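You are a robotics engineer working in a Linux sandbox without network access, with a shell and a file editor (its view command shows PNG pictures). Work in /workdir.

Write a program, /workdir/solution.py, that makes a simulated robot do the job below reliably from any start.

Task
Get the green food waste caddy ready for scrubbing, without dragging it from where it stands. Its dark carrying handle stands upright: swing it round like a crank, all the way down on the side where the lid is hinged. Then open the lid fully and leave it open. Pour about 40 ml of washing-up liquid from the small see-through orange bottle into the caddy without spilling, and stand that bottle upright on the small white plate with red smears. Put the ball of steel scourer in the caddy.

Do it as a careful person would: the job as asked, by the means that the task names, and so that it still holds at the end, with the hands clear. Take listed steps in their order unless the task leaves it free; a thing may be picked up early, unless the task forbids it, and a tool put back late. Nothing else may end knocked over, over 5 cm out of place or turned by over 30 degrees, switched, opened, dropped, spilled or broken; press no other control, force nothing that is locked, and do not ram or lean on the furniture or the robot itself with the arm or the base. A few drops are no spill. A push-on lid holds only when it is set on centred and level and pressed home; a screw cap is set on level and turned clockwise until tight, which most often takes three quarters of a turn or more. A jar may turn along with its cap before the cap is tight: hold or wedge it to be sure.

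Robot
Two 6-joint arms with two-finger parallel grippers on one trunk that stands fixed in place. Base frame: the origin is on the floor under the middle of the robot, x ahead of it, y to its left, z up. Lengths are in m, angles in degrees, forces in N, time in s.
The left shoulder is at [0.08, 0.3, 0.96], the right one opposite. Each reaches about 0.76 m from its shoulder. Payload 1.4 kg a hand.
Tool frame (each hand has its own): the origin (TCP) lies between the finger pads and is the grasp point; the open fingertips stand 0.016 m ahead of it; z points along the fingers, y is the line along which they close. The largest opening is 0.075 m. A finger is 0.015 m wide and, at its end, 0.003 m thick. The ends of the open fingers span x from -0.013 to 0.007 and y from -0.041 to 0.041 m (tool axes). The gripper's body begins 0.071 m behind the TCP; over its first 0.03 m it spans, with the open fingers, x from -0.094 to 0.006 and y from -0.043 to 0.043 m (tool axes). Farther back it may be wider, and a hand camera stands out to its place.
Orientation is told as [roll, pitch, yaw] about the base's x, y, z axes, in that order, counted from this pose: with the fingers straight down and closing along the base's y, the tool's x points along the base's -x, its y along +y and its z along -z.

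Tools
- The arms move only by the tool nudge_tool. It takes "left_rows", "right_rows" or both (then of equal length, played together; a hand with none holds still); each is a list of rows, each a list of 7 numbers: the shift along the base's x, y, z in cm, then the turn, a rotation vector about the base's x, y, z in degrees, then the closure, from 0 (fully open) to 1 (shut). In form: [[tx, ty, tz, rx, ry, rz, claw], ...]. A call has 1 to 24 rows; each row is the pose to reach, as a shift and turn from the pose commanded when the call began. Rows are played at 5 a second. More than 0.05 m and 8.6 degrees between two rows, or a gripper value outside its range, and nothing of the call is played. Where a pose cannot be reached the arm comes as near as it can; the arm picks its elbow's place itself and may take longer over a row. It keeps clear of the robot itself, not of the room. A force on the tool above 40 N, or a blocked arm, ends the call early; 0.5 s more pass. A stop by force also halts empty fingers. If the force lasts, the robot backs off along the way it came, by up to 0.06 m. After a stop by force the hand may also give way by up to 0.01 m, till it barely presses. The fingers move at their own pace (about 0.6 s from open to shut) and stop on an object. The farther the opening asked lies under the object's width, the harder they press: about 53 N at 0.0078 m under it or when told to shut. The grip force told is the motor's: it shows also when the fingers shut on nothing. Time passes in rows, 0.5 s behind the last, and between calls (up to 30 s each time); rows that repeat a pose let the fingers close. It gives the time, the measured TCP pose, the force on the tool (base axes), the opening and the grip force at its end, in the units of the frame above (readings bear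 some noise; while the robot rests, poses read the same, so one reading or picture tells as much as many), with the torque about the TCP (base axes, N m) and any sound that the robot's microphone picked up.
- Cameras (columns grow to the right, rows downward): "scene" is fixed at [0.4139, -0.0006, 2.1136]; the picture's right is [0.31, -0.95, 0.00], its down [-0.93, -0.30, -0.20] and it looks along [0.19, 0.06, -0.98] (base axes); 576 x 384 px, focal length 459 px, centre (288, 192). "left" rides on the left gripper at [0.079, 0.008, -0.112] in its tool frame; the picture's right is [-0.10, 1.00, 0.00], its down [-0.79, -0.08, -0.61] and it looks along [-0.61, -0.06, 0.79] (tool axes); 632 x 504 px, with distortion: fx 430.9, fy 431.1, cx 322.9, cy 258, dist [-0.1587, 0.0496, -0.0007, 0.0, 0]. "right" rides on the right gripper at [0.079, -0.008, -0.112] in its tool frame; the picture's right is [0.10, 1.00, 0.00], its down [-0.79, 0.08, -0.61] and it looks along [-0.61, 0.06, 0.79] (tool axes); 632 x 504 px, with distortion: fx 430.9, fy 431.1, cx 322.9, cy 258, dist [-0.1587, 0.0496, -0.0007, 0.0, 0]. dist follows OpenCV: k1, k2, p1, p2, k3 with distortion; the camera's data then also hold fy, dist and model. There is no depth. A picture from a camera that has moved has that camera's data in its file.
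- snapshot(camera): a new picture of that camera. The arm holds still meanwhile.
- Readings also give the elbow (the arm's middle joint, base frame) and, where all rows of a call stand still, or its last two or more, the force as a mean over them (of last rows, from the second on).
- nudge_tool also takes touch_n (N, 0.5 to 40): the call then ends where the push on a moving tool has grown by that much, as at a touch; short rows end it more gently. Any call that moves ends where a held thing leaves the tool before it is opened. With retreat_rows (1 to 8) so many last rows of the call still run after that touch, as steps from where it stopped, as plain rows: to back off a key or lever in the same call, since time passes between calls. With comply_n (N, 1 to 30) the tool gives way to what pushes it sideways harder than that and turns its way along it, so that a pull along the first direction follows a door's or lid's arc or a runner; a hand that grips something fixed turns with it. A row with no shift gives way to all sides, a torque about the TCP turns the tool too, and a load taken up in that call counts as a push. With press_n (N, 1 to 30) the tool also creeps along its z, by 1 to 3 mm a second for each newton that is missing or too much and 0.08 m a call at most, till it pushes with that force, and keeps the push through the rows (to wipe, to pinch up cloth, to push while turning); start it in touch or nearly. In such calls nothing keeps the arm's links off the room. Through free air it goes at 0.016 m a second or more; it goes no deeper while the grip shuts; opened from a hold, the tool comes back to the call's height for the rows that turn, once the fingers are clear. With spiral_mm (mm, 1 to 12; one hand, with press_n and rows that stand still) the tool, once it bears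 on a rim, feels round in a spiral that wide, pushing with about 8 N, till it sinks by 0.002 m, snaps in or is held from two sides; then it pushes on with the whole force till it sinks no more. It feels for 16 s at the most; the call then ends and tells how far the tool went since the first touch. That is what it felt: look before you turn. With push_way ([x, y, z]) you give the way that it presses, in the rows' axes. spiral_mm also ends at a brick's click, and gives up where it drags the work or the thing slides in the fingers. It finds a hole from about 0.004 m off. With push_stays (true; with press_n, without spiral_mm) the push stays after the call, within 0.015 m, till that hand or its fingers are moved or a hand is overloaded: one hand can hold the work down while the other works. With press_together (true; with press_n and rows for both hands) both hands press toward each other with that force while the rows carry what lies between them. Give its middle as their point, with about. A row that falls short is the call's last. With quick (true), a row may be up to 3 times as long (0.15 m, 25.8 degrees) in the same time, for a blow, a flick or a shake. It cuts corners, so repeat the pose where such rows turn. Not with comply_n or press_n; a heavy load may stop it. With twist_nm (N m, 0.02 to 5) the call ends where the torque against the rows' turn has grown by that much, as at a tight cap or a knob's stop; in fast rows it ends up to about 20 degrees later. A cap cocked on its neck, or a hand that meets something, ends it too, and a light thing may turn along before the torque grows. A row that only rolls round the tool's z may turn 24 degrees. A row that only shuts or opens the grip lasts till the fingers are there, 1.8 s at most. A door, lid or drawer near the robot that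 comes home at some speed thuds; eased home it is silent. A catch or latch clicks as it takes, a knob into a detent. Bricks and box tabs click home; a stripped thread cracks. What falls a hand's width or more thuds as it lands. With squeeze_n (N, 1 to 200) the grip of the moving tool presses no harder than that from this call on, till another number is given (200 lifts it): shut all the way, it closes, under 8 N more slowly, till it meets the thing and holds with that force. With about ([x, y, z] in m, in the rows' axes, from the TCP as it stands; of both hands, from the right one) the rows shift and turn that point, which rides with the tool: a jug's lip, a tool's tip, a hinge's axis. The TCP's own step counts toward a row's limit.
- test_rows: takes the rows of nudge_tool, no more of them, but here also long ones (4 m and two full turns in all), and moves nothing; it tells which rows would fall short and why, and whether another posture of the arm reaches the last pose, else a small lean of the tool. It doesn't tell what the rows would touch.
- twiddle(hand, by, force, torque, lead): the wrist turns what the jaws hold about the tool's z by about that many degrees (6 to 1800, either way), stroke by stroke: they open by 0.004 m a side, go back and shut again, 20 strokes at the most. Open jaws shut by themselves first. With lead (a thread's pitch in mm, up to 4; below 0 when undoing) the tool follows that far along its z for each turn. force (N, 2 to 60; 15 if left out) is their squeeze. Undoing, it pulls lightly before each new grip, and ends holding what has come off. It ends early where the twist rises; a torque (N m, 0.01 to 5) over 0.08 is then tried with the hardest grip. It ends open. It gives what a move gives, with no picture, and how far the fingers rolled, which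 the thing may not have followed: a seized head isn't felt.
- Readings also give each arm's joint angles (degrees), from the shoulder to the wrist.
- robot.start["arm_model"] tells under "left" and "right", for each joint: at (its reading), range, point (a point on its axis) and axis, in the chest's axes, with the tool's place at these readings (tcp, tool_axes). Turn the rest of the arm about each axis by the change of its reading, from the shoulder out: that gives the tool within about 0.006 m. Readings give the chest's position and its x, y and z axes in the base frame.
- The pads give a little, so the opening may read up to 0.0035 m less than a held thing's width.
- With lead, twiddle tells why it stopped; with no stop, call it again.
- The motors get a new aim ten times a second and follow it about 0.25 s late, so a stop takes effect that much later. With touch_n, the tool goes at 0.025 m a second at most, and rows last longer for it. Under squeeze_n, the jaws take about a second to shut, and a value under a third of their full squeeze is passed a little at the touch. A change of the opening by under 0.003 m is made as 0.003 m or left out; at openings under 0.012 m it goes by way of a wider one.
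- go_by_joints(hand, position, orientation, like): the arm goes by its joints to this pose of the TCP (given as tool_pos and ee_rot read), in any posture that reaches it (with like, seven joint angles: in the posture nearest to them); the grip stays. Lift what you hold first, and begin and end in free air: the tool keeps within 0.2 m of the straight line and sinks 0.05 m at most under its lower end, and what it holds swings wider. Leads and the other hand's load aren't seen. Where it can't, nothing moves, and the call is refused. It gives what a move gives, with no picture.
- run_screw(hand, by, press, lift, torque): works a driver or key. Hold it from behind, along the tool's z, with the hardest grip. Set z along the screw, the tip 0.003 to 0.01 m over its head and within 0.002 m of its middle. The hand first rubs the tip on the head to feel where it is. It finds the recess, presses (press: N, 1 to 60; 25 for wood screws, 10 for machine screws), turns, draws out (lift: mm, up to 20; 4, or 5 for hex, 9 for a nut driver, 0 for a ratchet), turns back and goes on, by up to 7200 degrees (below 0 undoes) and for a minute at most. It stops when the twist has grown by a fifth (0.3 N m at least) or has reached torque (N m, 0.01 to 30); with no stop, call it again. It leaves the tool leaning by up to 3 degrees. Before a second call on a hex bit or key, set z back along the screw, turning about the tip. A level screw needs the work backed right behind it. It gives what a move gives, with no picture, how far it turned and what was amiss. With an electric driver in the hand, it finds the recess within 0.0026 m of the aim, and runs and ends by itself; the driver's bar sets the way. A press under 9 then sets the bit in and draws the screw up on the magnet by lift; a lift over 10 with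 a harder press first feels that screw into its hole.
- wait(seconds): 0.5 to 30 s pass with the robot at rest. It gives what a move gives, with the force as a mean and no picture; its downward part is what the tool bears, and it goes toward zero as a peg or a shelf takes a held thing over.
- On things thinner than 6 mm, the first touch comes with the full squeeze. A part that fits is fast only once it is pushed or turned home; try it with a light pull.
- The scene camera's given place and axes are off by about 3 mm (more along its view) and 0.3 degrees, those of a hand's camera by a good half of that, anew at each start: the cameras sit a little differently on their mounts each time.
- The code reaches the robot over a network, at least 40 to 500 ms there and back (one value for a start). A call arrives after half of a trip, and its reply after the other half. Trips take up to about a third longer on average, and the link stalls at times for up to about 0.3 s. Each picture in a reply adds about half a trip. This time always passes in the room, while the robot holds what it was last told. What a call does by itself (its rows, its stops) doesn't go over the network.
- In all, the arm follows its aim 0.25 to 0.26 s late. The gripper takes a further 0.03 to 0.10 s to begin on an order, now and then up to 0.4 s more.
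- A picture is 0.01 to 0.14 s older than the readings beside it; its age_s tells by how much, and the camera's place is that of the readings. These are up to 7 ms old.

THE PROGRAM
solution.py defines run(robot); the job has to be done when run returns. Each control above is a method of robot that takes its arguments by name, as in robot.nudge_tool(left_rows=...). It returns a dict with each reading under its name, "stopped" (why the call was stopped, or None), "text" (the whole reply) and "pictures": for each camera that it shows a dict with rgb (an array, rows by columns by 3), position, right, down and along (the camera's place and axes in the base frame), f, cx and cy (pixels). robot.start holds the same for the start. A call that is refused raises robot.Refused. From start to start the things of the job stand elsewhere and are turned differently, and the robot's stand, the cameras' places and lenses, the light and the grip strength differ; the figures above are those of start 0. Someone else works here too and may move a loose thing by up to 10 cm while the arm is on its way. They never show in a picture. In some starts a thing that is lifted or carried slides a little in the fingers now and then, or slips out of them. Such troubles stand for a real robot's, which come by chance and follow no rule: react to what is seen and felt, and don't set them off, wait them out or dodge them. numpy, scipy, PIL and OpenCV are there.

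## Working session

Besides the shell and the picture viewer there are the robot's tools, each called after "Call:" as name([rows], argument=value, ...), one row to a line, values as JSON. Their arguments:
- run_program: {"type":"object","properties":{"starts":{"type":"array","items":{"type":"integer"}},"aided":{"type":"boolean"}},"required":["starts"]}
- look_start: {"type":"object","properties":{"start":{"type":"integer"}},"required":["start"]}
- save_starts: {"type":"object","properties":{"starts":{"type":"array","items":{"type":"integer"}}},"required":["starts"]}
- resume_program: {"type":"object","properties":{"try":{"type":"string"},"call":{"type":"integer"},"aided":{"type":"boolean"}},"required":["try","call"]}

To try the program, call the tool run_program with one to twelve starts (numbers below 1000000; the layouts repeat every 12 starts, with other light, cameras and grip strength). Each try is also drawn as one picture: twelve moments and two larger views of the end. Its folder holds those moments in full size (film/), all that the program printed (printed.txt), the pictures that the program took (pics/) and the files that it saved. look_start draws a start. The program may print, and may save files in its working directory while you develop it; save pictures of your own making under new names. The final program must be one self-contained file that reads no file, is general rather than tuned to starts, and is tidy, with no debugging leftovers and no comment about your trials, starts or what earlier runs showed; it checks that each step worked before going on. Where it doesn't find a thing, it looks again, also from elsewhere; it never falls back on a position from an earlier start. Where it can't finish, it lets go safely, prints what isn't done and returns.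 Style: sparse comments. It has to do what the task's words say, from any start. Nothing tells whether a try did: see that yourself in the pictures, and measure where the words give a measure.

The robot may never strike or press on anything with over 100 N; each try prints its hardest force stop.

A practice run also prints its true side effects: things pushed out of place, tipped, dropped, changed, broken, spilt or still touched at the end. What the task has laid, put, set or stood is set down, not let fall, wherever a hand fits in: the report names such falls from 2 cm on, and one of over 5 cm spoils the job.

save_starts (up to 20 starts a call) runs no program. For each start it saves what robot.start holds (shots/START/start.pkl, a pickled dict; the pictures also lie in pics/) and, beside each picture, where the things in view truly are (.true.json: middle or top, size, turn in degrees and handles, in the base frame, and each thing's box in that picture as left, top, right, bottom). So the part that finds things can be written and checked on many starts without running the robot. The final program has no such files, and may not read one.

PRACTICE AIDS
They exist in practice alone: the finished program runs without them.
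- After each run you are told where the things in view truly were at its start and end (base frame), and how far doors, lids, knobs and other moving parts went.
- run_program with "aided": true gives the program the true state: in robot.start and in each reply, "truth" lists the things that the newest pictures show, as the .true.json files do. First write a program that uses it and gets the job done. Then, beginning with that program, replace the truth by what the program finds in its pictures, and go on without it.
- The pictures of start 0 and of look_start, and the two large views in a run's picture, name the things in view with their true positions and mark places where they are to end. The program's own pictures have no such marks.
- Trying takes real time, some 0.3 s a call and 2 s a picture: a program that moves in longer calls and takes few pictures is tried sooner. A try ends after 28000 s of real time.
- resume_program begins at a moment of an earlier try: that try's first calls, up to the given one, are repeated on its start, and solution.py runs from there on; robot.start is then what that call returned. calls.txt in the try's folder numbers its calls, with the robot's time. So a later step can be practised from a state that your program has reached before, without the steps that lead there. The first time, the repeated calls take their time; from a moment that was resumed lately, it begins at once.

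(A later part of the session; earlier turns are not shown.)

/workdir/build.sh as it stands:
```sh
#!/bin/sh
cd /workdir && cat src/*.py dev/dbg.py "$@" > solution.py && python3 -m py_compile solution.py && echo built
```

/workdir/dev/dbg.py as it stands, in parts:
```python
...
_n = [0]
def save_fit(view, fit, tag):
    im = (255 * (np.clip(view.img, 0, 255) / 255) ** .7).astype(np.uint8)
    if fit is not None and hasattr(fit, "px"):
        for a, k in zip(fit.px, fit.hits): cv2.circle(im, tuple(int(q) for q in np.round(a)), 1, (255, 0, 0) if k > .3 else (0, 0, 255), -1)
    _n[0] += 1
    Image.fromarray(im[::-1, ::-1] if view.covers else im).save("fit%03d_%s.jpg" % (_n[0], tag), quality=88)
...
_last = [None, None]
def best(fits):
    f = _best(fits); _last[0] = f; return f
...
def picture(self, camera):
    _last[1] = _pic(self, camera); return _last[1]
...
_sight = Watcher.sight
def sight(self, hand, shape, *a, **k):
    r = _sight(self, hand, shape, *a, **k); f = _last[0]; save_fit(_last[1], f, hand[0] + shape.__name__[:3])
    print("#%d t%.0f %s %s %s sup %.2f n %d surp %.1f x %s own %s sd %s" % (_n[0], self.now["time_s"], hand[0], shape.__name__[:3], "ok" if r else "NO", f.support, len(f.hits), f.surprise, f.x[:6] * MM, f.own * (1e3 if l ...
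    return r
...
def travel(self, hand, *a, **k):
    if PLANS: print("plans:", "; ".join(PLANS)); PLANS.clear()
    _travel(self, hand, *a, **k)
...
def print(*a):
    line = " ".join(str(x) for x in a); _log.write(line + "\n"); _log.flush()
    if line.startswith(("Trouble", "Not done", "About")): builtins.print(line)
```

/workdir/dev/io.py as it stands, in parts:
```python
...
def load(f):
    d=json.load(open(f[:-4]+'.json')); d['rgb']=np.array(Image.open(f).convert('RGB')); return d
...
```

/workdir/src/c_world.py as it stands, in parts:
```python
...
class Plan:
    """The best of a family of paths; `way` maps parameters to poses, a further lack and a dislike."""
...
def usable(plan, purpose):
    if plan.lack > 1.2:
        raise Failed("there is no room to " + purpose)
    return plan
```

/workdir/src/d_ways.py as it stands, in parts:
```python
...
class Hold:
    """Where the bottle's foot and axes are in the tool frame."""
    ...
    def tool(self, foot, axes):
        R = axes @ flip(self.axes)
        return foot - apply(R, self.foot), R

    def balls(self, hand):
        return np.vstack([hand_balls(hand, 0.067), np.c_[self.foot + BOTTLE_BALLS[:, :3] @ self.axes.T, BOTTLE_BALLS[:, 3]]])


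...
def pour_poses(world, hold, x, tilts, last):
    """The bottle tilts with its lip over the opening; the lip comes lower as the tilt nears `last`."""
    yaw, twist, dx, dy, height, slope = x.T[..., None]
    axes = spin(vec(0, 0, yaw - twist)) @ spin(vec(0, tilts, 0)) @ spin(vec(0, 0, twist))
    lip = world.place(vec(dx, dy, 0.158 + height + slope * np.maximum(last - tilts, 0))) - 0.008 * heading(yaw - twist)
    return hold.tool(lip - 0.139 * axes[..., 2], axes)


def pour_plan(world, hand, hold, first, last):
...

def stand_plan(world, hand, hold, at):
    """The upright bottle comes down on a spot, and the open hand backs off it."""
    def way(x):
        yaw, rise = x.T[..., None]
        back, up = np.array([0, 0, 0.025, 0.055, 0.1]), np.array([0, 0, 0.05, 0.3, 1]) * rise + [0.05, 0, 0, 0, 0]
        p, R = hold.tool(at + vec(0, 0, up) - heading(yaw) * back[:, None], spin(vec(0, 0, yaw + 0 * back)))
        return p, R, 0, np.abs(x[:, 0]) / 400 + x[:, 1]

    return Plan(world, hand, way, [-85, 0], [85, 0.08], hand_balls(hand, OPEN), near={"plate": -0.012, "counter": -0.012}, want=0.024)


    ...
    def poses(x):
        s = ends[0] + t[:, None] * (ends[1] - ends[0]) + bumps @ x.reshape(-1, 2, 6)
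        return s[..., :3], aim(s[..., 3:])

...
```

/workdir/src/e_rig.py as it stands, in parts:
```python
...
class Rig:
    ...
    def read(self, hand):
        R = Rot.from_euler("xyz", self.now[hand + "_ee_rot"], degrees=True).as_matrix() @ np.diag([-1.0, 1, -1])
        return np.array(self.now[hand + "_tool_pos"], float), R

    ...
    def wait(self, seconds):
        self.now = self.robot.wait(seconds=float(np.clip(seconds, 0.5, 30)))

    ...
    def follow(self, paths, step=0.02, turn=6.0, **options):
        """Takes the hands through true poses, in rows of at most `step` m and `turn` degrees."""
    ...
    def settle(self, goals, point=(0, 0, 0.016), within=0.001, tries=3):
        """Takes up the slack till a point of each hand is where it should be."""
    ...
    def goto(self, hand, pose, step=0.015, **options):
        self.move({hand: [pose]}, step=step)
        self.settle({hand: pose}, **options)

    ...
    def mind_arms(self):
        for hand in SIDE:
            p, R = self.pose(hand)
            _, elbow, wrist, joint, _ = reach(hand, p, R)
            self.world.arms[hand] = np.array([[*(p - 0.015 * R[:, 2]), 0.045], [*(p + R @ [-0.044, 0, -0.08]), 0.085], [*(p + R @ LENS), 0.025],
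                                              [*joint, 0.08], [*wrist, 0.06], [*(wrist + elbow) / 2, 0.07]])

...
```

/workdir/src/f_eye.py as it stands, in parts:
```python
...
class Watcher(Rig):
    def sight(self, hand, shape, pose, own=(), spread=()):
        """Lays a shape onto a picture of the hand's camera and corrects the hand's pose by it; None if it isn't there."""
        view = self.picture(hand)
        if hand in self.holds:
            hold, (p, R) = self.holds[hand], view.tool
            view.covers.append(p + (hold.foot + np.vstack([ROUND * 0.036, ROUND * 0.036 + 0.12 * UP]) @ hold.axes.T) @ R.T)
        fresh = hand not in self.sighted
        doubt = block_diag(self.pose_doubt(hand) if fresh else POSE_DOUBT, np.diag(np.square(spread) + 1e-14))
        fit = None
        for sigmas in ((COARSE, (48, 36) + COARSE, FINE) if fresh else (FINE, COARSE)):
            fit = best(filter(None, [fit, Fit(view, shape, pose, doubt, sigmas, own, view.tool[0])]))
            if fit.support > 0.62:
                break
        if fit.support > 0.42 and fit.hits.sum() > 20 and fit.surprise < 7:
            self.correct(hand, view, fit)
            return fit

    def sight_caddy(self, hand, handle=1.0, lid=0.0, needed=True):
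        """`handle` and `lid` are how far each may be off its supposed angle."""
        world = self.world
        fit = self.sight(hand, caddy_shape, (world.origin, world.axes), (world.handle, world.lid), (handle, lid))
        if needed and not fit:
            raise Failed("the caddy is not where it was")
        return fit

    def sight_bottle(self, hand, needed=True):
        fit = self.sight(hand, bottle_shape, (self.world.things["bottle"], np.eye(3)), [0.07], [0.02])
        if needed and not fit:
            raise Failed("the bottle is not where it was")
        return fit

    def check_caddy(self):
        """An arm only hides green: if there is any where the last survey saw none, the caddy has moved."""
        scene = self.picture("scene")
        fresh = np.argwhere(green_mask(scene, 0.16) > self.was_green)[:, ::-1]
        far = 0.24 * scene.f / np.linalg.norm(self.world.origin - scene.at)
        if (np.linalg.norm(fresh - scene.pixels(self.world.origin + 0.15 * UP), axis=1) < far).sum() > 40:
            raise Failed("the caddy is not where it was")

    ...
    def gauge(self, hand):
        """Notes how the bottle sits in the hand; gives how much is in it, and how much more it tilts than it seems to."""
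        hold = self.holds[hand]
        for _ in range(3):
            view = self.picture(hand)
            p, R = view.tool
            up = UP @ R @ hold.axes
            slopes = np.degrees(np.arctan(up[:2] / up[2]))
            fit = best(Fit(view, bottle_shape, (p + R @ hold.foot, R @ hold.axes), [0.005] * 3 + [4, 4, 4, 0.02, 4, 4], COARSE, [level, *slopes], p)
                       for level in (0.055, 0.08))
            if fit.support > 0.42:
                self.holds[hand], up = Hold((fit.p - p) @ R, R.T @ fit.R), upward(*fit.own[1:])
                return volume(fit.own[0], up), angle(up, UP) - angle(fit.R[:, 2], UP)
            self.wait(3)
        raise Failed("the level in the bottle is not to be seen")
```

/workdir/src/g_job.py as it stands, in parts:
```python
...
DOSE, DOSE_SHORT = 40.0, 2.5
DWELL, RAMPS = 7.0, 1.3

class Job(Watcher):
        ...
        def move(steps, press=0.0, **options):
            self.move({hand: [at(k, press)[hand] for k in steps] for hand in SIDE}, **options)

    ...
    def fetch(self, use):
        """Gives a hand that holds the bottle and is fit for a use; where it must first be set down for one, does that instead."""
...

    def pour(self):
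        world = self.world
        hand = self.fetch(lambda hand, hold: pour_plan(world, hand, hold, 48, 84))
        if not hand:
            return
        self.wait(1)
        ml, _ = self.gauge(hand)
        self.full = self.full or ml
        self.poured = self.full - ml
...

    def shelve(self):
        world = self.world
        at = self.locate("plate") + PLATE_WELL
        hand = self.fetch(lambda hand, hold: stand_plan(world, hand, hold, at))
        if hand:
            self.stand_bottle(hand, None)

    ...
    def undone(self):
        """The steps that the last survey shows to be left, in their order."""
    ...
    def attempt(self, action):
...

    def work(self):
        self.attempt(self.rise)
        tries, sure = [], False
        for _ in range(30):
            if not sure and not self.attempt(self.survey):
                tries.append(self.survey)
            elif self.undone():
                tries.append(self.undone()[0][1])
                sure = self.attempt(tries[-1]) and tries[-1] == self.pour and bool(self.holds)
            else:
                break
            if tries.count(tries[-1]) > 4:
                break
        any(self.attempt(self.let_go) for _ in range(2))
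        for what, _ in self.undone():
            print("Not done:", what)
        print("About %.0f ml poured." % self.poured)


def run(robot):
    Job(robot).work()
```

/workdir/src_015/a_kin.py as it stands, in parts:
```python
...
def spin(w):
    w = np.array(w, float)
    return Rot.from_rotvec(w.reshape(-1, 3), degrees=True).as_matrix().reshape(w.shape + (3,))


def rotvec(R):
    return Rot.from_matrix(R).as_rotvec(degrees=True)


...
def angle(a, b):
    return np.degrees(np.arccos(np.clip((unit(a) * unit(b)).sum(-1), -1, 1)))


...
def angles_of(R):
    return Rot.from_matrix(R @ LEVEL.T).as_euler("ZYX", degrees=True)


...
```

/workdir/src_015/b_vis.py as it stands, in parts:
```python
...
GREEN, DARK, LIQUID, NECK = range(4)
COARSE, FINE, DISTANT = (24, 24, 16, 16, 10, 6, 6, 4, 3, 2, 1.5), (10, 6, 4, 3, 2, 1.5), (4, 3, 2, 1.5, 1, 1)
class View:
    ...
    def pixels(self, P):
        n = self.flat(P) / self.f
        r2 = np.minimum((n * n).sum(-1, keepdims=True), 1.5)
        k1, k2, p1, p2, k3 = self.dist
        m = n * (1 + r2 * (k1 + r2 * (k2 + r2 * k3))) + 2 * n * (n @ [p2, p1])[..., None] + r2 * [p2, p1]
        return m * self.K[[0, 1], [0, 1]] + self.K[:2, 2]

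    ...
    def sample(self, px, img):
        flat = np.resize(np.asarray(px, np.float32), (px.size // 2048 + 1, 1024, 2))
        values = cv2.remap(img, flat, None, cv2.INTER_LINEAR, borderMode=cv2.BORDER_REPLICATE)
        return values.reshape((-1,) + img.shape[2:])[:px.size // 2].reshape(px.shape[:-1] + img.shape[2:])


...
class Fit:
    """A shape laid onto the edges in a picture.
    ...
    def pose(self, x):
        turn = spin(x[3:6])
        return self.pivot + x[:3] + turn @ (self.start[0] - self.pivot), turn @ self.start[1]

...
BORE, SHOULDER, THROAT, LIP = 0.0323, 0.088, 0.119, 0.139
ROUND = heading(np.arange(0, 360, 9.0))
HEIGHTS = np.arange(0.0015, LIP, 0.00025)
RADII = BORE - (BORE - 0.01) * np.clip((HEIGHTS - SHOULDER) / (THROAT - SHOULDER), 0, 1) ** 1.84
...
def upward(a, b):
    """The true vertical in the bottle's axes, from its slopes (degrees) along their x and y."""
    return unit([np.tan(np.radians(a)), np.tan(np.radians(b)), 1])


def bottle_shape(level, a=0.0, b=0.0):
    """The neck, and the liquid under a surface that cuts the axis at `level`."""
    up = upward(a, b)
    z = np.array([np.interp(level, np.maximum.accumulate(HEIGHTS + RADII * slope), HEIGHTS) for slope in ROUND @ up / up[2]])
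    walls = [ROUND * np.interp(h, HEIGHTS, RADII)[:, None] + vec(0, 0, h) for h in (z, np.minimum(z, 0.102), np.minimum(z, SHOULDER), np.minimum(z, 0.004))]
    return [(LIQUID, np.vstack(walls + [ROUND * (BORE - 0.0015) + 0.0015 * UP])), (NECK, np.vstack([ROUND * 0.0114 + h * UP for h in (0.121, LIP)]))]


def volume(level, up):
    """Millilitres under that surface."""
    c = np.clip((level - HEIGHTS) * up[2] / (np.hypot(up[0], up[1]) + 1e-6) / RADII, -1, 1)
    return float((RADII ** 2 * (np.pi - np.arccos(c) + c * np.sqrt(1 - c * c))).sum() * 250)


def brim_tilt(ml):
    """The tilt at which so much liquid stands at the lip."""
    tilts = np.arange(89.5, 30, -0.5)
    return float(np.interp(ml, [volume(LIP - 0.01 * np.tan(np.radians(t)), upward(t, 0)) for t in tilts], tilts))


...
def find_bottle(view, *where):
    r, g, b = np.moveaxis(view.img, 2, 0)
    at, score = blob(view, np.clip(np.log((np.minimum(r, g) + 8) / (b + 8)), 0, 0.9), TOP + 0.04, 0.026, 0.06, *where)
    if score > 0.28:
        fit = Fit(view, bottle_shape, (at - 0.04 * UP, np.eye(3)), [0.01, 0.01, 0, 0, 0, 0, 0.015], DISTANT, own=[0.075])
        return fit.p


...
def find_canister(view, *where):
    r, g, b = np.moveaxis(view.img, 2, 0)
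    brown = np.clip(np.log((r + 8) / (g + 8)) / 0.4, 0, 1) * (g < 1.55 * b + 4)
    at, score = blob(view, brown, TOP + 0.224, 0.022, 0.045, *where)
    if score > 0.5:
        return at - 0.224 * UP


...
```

View /workdir/m.png

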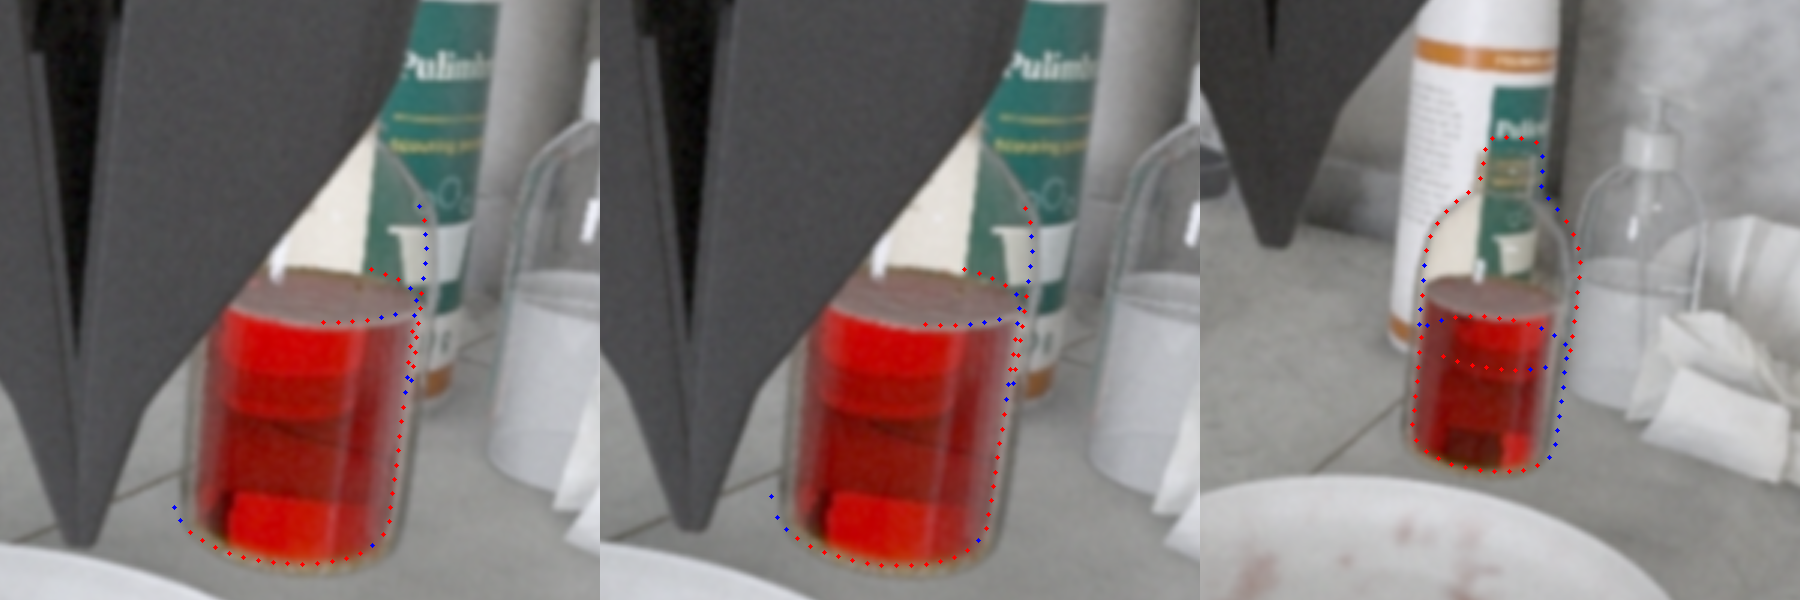

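```bash
cd /workdir && python3 - <<'EOF'
def sub(f, a, b, n=1):
    s=open(f).read(); assert s.count(a)>=1, (f,a); open(f,'w').write(s.replace(a,b) if n==0 else s.replace(a,b,n))
def between(f, a, b, new):
    s=open(f).read(); i=s.index(a); j=s.index(b,i); open(f,'w').write(s[:i]+new+s[j:])
f='src/b_vis.py'
sub(f,'(0.0337, 0.05), (0.0336','(0.0337, 0.006), (0.0336')
between(f,'def bottle_shape','def volume','''def bottle_shape(level, a=0.0, b=0.0, shaken=False):
    """The liquid under a surface that cuts the axis at `level`, that surface, and the clear shell."""
    up, radii = upward(a, b), RADII - 0.003 * shaken
    z = np.array([np.interp(level, np.maximum.accumulate(HEIGHTS + radii * slope), HEIGHTS) for slope in ROUND @ up / up[2]])
    walls = [ROUND * np.interp(h, HEIGHTS, radii)[:, None] + vec(0, 0, h) for h in (z, np.minimum(z, 0.102), np.minimum(z, SHOULDER), np.minimum(z, 0.005))]
    foot = rings([(radii[0] - 0.0015, 0.0015 + 0.0015 * shaken)])
    return [(LIQUID, np.vstack(walls + [foot])), (SURFACE, walls[0])] + [(CLEAR, part) for part in SHELL]


def bottle_seen(view, foot, axes=np.eye(3)):
    """The bottle's shape for a picture: shaken liquid looks red instead of orange, and narrower."""
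    P = foot + rings([(0.012, 0.025), (0.012, 0.05)]) @ axes.T
    r, g, _ = np.median(view.sample(view.pixels(P), view.img), 0)
    return lambda *own: bottle_shape(*own, shaken=r > 2.4 * g)


''')
sub(f,'fit = Fit(view, bottle_shape, (at - 0.04 * UP','fit = Fit(view, bottle_seen(view, at - 0.04 * UP), (at - 0.04 * UP')
sub(f,'''np.clip(np.log((r + 8) / (g + 8)) / 0.4, 0, 1) * (g < 1.55 * b + 4)''','''np.clip(np.log((r + 8) / (g + 8)) / 0.4, 0, 1) * (g < 1.55 * b + 4) * (r < 2.2 * g)''')

f='src/f_eye.py'
sub(f,'''    def sight(self, hand, shape, pose, own=(), spread=()):
        """Lays a shape onto a picture of the hand's camera and corrects the hand's pose by it; None if it isn't there."""
        view = self.picture(hand)
''','''    def sight(self, hand, view, shape, pose, own, spread):
        """Lays a shape onto a picture of the hand's camera and corrects the hand's pose by it; None if it isn't there."""
''')
sub(f,'self.sight(hand, caddy_shape,','self.sight(hand, self.picture(hand), caddy_shape,')
sub(f,'''        fit = self.sight(hand, bottle_shape, (self.world.things["bottle"], np.eye(3)), [0.07], [0.02])''','''        view, at = self.picture(hand), self.world.things["bottle"]
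        fit = self.sight(hand, view, bottle_seen(view, at), (at, np.eye(3)), [0.075], [0.02])''')
sub(f,'''            fit = best(Fit(view, bottle_shape, (p + R @ hold.foot, R @ hold.axes), [0.005] * 3 + [4, 4, 4, 0.02, 4, 4], COARSE, [level, *slopes], p)
                       for level in (0.055, 0.08))
''','''            pose = p + R @ hold.foot, R @ hold.axes
            fit = best(Fit(view, bottle_seen(view, *pose), pose, [0.005] * 3 + [4, 4, 4, 0.02, 4, 4], COARSE, [level, *slopes], p)
                       for level in (0.055, 0.07, 0.085))
''')
sub(f,'''gives how much is in it, and how much more it tilts than it seems to."""''','''gives how much is in it, and the turn that makes its seeming axes the true ones."""''')
sub(f,'''                return volume(fit.own[0], up), angle(up, UP) - angle(fit.R[:, 2], UP)''','''                return volume(fit.own[0], up), spin(np.degrees(np.cross(fit.R @ up, UP)))''')

f='src/d_ways.py'
sub(f,'''def stand_plan(world, hand, hold, at):''','''def right_plan(world, hand, hold, p, R):
    """From a tilted pose the bottle comes upright nearby."""
    foot, axes, t = p + R @ hold.foot, R @ hold.axes, np.linspace(0, 1, 6)[:, None]

    def way(x):
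        q, S = hold.tool(foot + x[:, :3], spin(vec(0, 0, x[:, 3] + angles_of(R)[0])))
        return p + t * (q - p)[:, None], spin(t * rotvec(S @ R.T)[:, None]) @ R, 0, 3 * np.linalg.norm(q - p, axis=1) + np.abs(x[:, 3]) / 200

    return Plan(world, hand, way, [-0.15, -0.15, -0.1, -40], [0.15, 0.15, 0.1, 40], hold.balls(hand), want=0.03)


def stand_plan(world, hand, hold, at):''')
sub(f,"    foot, axes, t = p + R @ hold.foot, R @ hold.axes, np.linspace(0, 1, 6)[:, None]","    foot, t = p + R @ hold.foot, np.linspace(0, 1, 6)[:, None]")

f='src/g_job.py'
between(f,'    def pour(self):','    def shelve','''    def tilt(self, hand, lean):
        return angle(lean @ self.pose(hand)[1] @ self.holds[hand].axes[:, 2], UP)

    def pour(self):
        """Pours in portions; the level, read with the bottle upright after each, tells how freely it runs."""
        world = self.world
        hand = self.fetch(lambda hand, hold: pour_plan(world, hand, hold, 48, 84))
        if not hand:
            return
        self.wait(1)
        ml, _ = self.gauge(hand)
        first, last = brim_tilt(ml) - 25, brim_tilt((self.full or ml) - DOSE) + 4
        plan = usable(pour_plan(world, hand, self.holds[hand], first, last), "pour")

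        def tilted(*tilts):
            p, R = pour_poses(world, self.holds[hand], plan.x[None], np.array(tilts, float), last)
            return list(zip(p[0], R[0]))

        upright = usable(right_plan(world, hand, self.holds[hand], *tilted(first)[0]), "right the bottle").poses()[-1]
        self.travel(hand, upright)
        self.settle({hand: upright}, within=0.004, tries=2)
        self.wait(2)
        ml, lean = self.gauge(hand)
        self.full = self.full or ml
        offset, share, tilts, times = 0.0, 0.3, np.arange(50, 100, 0.1), np.arange(0, 10, 0.1)
        for _ in range(7):
            self.poured = self.full - ml
            due = DOSE - self.poured
            if due < DOSE_SHORT:
                return
            self.goto(hand, tilted(first)[0], within=0.004, tries=1)
            self.check_caddy()
            if hand not in self.sighted and self.sight_caddy(hand, needed=False):
                lean = np.eye(3)
            self.goto(hand, tilted(first)[0], within=0.003, tries=2)
            want = min(due, max(due * share, 12))
            peak = np.interp(want, outflow(ml, tilts, DWELL), tilts) - offset
            peak = min(peak + self.tilt(hand, np.eye(3)) - self.tilt(hand, lean), last + 5)
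            try:
                self.move({hand: tilted(*np.linspace(first, peak - 8, 5))}, turn=3)
                self.move({hand: tilted(peak)}, turn=1.5)
                began, tilt = self.now["time_s"], self.tilt(hand, lean)
                self.wait(np.interp(want, outflow(ml, tilt + offset, times) + 1e-6 * times, times) - RAMPS)
                seconds = self.now["time_s"] - began + RAMPS
                self.probe(hand)
            finally:
                self.follow({hand: tilted(*np.linspace(max(self.tilt(hand, np.eye(3)) - 3, first), first, 5))}, turn=3)
            self.wait(1)
            self.move({hand: [upright]}, turn=4)
            self.wait(2)
            before, (ml, lean) = ml, self.gauge(hand)
            if before - ml > 3:
                offset, share = np.interp(before - ml, outflow(before, tilts, seconds), tilts) - tilt, 0.7
            else:
                offset -= 2
            print("round: want %.1f got %.1f ml %.1f tilt %.1f brim %.1f s %.1f offset %.1f poured %.1f" % (want, before - ml, before, tilt, brim_tilt(before), seconds, offset, self.full - ml))

''')
sub(f,'DWELL, RAMPS = 7.0, 1.3','DWELL, RAMPS = 5.0, 1.3')
between(f,'    def work(self):','def run(robot)','''    def work(self):
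        tries = []
        while max(map(tries.count, tries), default=0) < 5:
            poured = tries[-1:] == [self.pour] and self.holds and self.poured > DOSE - DOSE_SHORT
            if not poured and not self.attempt(self.survey):
                tries.append(self.survey)
            elif self.undone():
                tries.append(self.undone()[0][1])
                self.attempt(tries[-1])
            else:
                break
        else:
            any(self.attempt(self.let_go) for _ in range(2))
            self.attempt(self.survey)
        for what, _ in self.undone():
            print("Not done:", what)
        print("About %.0f ml poured." % self.poured)


''')
sub(f,'''    Job(robot).work()''','''    job = Job(robot)
    job.attempt(job.rise)
    job.work()''')

f='dev/dbg.py'
sub(f,'''def sight(self, hand, shape, *a, **k):
    r = _sight(self, hand, shape, *a, **k); f = _last[0]; save_fit(_last[1], f, hand[0] + shape.__name__[:3])''','''def sight(self, hand, view, shape, *a, **k):
    if shape is not caddy_shape: shape.__name__ = "bot"
    r = _sight(self, hand, view, shape, *a, **k); f = _last[0]; save_fit(_last[1], f, hand[0] + shape.__name__[:3])''')
open(f,'a').write('''
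import pickle, os
def probe(self, hand):
    for t in self.now.get("truth") or []:
        if t["name"].startswith("washing"): print("  true tilt", t.get("tilt"), "seeming %.1f" % self.tilt(hand, np.eye(3)))
Job.probe = probe
class Spy:
    def __init__(self, robot, job): self.r, self.job, self.n, self.states = robot, job, 0, {}; self.start, self.Refused = robot.start, robot.Refused
    def __getattr__(self, name):
        def call(**k):
            d = {a: b for a, b in self.job.__dict__.items() if a not in ("robot", "now", "world", "holds", "was_green")}
            self.states[self.n + 1] = pickle.dumps((d, self.job.world.__dict__, {h: (v.foot, v.axes) for h, v in self.job.holds.items()}))
            r = getattr(self.r, name)(**k); self.n += 1
            if name != "snapshot":
                hs = [h for h in SIDE if h + "_rows" in k]
                _calls.write("%d %.1f %s %s\\n" % (self.n, r["time_s"], name, " ".join("%s n%d cmd %s %s read %s %s F %s gap %.1f" % (h[0], len(k[h + "_rows"]), (1e3 * self.job.cmd[h][0]).round(), angles_of(self.job.cmd[h][1]), (1e3 * np.array(r[h + "_tool_pos"])).round(), angles_of(Rot.from_euler("xyz", r[h + "_ee_rot"], degrees=True).as_matrix() @ np.diag([-1.0, 1, -1])), r[h + "_contact_force"], 1e3 * r[h + "_finger_gap"]) for h in hs)))
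            else: _calls.write("%d snap %s #%d\\n" % (self.n, k["camera"], _n[0] + 1))
            _calls.flush()
            return r
        return call
_calls = open("moves.txt", "w")
_jinit = Job.__init__
JOBS = []
def jinit(self, robot):
    _jinit(self, robot); self.robot = Spy(robot, self); JOBS.append(self)
Job.__init__ = jinit
def resume(robot, run, call):
    j = Job(robot); j.robot.n = call
    d, w, h = pickle.loads(pickle.load(open("/workdir/runs/%s/states.pkl" % run, "rb"))[call + 1 if RESUME_NEXT else call])
    cmd = pickle.loads(pickle.load(open("/workdir/runs/%s/states.pkl" % run, "rb"))[call])[0]
    j.__dict__.update(d); j.cmd, j.claw = cmd["cmd"], cmd["claw"]; j.world.__dict__.update(w); j.holds = {k: Hold(*v) for k, v in h.items()}
    j.was_green = np.ones((384, 576), np.uint8)
    return j
RESUME_NEXT = False
main = run
def run(robot):
    try: main(robot)
    finally: pickle.dump(JOBS[-1].robot.states, open("states.pkl", "wb"))
''')
EOF
cat > dev/r2.py <<'EOF'
def main(robot):
    j = Job(robot); j.parked = set(SIDE); j.world.handle, j.world.lid = 94., 108.; j.mind_arms()
    j.work()
EOF
./build.sh dev/r2.py
```

```text
built
```

Call:
resume_program(try="020_start49", call=86, aided=true)

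```text
start 49: the program ran to its end; ended at 273 s after 93 calls; force stops 0; side effects: spilled 6 ml or g; something was spilt; picture: runs/022_start49/film.png
truly, at the start (base frame, m): food waste caddy handle middle [0.526, 0.021, 1.105], turned to 0.0 degrees (shut -94.0, open 94.0); food waste caddy lid middle [0.527, 0.022, 1.065], turned to -0.0 degrees (shut 0.0, open 108.0); washing-up liquid bottle middle [0.65, -0.192, 0.969], turned -81.0 degrees; food waste caddy middle [0.527, 0.021, 0.979], turned 163.0 degrees; side plate middle [0.467, -0.234, 0.91], turned 4.0 degrees; steel scourer middle [0.511, 0.192, 0.912], turned -163.0 degrees; left pan cupboard door middle [0.402, 0.484, 0.51], turned to 0.0 degrees (shut 0.0, open 108.0); crumpled paper towel middle [0.751, -0.317, 0.918], its own corners [[0.705, -0.263, 0.9], [0.807, -0.354, 0.892], [0.825, -0.319, 0.9], [0.715, -0.254, 0.902]], 55% lying open
truly, at the end (base frame, m): food waste caddy handle middle [0.504, -0.05, 1.025], turned to -94.0 degrees (shut -94.0, open 94.0); food waste caddy lid middle [0.497, -0.072, 1.126], turned to 108.0 degrees (shut 0.0, open 108.0); washing-up liquid bottle middle [0.426, -0.246, 0.976], turned -154.0 degrees; food waste caddy middle [0.528, 0.021, 0.979], turned 161.0 degrees; side plate middle [0.421, -0.249, 0.91], turned -11.0 degrees; steel scourer middle [0.53, 0.013, 0.916], turned -173.0 degrees
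truly, parts that move: food waste caddy handle turns from -94 (shut) to 94 (open) degrees: 0 at the start, -94 to 0 on the way, -94 at the end; food waste caddy lid turns from 0 (shut) to 108 (open) degrees: -0 at the start, -0 to 108 on the way, 108 at the end; left pan cupboard door turns from 0 (shut) to 108 (open) degrees: 0 at the start, 0 to 0 on the way, 0 at the end; soap pump slides from 0 (shut) to 9 (open) mm: -0 at the start, -0 to -0 on the way, -0 at the end
Trouble: the level in the bottle is not to be seen
About 82 ml poured.
```

```bash
cd /workdir && ls && wc -l src/*.py dev/dbg.py && cat runs/022_start49/log.txt && ls runs/022_start49
```

```text
__pycache__
build.sh
dev
kin0.py
m.png
m1.png
m2.png
pics
runs
shots
solution.py
src
src_015
start0
t.py
t2.py
tab.py
  103 src/a_kin.py
  404 src/b_vis.py
  151 src/c_world.py
  279 src/d_ways.py
  192 src/e_rig.py
  147 src/f_eye.py
  336 src/g_job.py
  114 dev/dbg.py
 1726 total
  glance {'pla': [472, -231], 'bot': [650, -198], 'sco': [523, 196], 'can': [774, -143]}
#1 t112 survey sup 0.78 cad [534.5  24.2] yaw 161.2 own [ 91.1 107.6]
plans: grip l 2.64; grip r 0.00; pour l 0.12; pour l 0.00; pour r 0.32; pour r 0.00
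#2 t121 r bot ok sup 0.69 n 245 surp 0.5 x [-3.4  0.3 -3.3 -0.1  1.  -0. ] own [73.] sd [1.7 1.4 1. ]
#3 t125 r bot ok sup 0.60 n 289 surp 0.4 x [ 0.2 -0.5  0.1 -0.3  0.1 -0. ] own [72.6] sd [0.8 0.7 0.5]
#4 t129 r bot ok sup 0.56 n 341 surp 0.6 x [ 0.3 -1.9 -0.6 -0.1  0.2  0.1] own [72.8] sd [0.4 0.4 0.2]
#5 t138 gauge sup 0.50 x [-1.1  1.2 -2.9 -0.1 -0.8 -0.5] lev 66.3 ml 212.7 tilt 5.6 (thought 2.7) gap 67.1
plans: pour r 0.35; pour r 0.00; pour r 0.27; pour r 0.04; right r 0.00
#6 t154 gauge sup 0.49 x [ 7.5  0.8 -1.  -0.6 -0.6  0. ] lev 65.2 ml 209.1 tilt 2.5 (thought 1.2) gap 66.3
#7 t159 r cad ok sup 0.92 n 104 surp 1.7 x [ 3.3 -8.  -2.2  0.4  0.3  0.3] own [ 91.1 107.6] sd [2.7 0.8 1.4]
  true tilt 89 seeming 86.4
#8 t184 gauge sup 0.58 x [ 1.4  0.  -0.1  1.1 -1.2 -0.1] lev 40.1 ml 127.0 tilt 6.5 (thought 4.7) gap 66.3
round: want 12.0 got 82.2 ml 209.1 tilt 85.6 brim 79.6 s 7.6 offset 10.7 poured 82.2
plans: stand r 0.00; stand r 0.00
  glance {'pla': [425, -245], 'sco': [523, 196], 'can': [774, -143]}
plans: stand r 0.00
  glance {'pla': [426, -246], 'sco': [523, 196], 'can': [774, -143]}
#9 t214 gauge sup 0.31 x [-8.2 -0.1 -0.6 -0.1  0.3 -0.4] lev 65.1 ml 208.7 tilt 3.5 (thought 3.8) gap 66.3
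Trouble: the level in the bottle is not to be seen
  glance {'pla': [426, -245], 'sco': [523, 196], 'can': [774, -143]}
plans: escape r 0.00
  glance {'pla': [425, -245], 'sco': [523, 196], 'can': [774, -143]}
#10 t220 survey sup 0.78 cad [534.5  24.2] yaw 161.2 own [ 91.4 107.6]
plans: stand r 0.00; stand r 0.00
  glance {'pla': [427, -245], 'sco': [523, 196], 'can': [774, -143]}
#11 t228 gauge sup 0.63 x [-7.8 -0.  -2.9 -0.5  1.1  0.1] lev 30.5 ml 95.6 tilt 4.4 (thought 4.0) gap 66.3
STOP t236 stopped in row 6 (right hand): the force on the tool changed by as much as was asked; the  []
#12 t241 r bot ok sup 0.77 n 218 surp 2.3 x [ 5.7  3.  -5.4 -0.7 -0.2  0.5] own [49.1] sd [0.9 1.7 0.8]
  glance {'pla': [425, -245], 'sco': [523, 196], 'can': [774, -143], 'bot': [432, -243]}
#13 t243 survey sup 0.78 cad [534.5  24.2] yaw 161.2 own [ 91.3 107.6]
plans: pick l 0.00; pick r 1.36
plans: drop l 0.00
#14 t262 l cad ok sup 0.92 n 192 surp 0.7 x [-3.1 -4.8  0.9 -0.3  0.3 -0.7] own [ 91.3 107.6] sd [0.9 0.5 0.5]
heard t268 thud
plans: escape l 0.51
  glance {'pla': [425, -245], 'can': [774, -143], 'bot': [432, -243]}
#15 t272 survey sup 0.78 cad [534.5  24.2] yaw 161.2 own [ 91.3 107.6]
About 82 ml poured.
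calls.txt
film
film.png
fit001_scene.jpg
fit002_rbot.jpg
fit003_rbot.jpg
fit004_rbot.jpg
fit005_rgau.jpg
fit006_rgau.jpg
fit007_rcad.jpg
fit008_rgau.jpg
fit009_rgau.jpg
fit010_scene.jpg
fit011_rgau.jpg
fit012_rbot.jpg
fit013_scene.jpg
fit014_lcad.jpg
fit015_scene.jpg
log.txt
moves.txt
pics
printed.txt
solution.py
states.pkl
```

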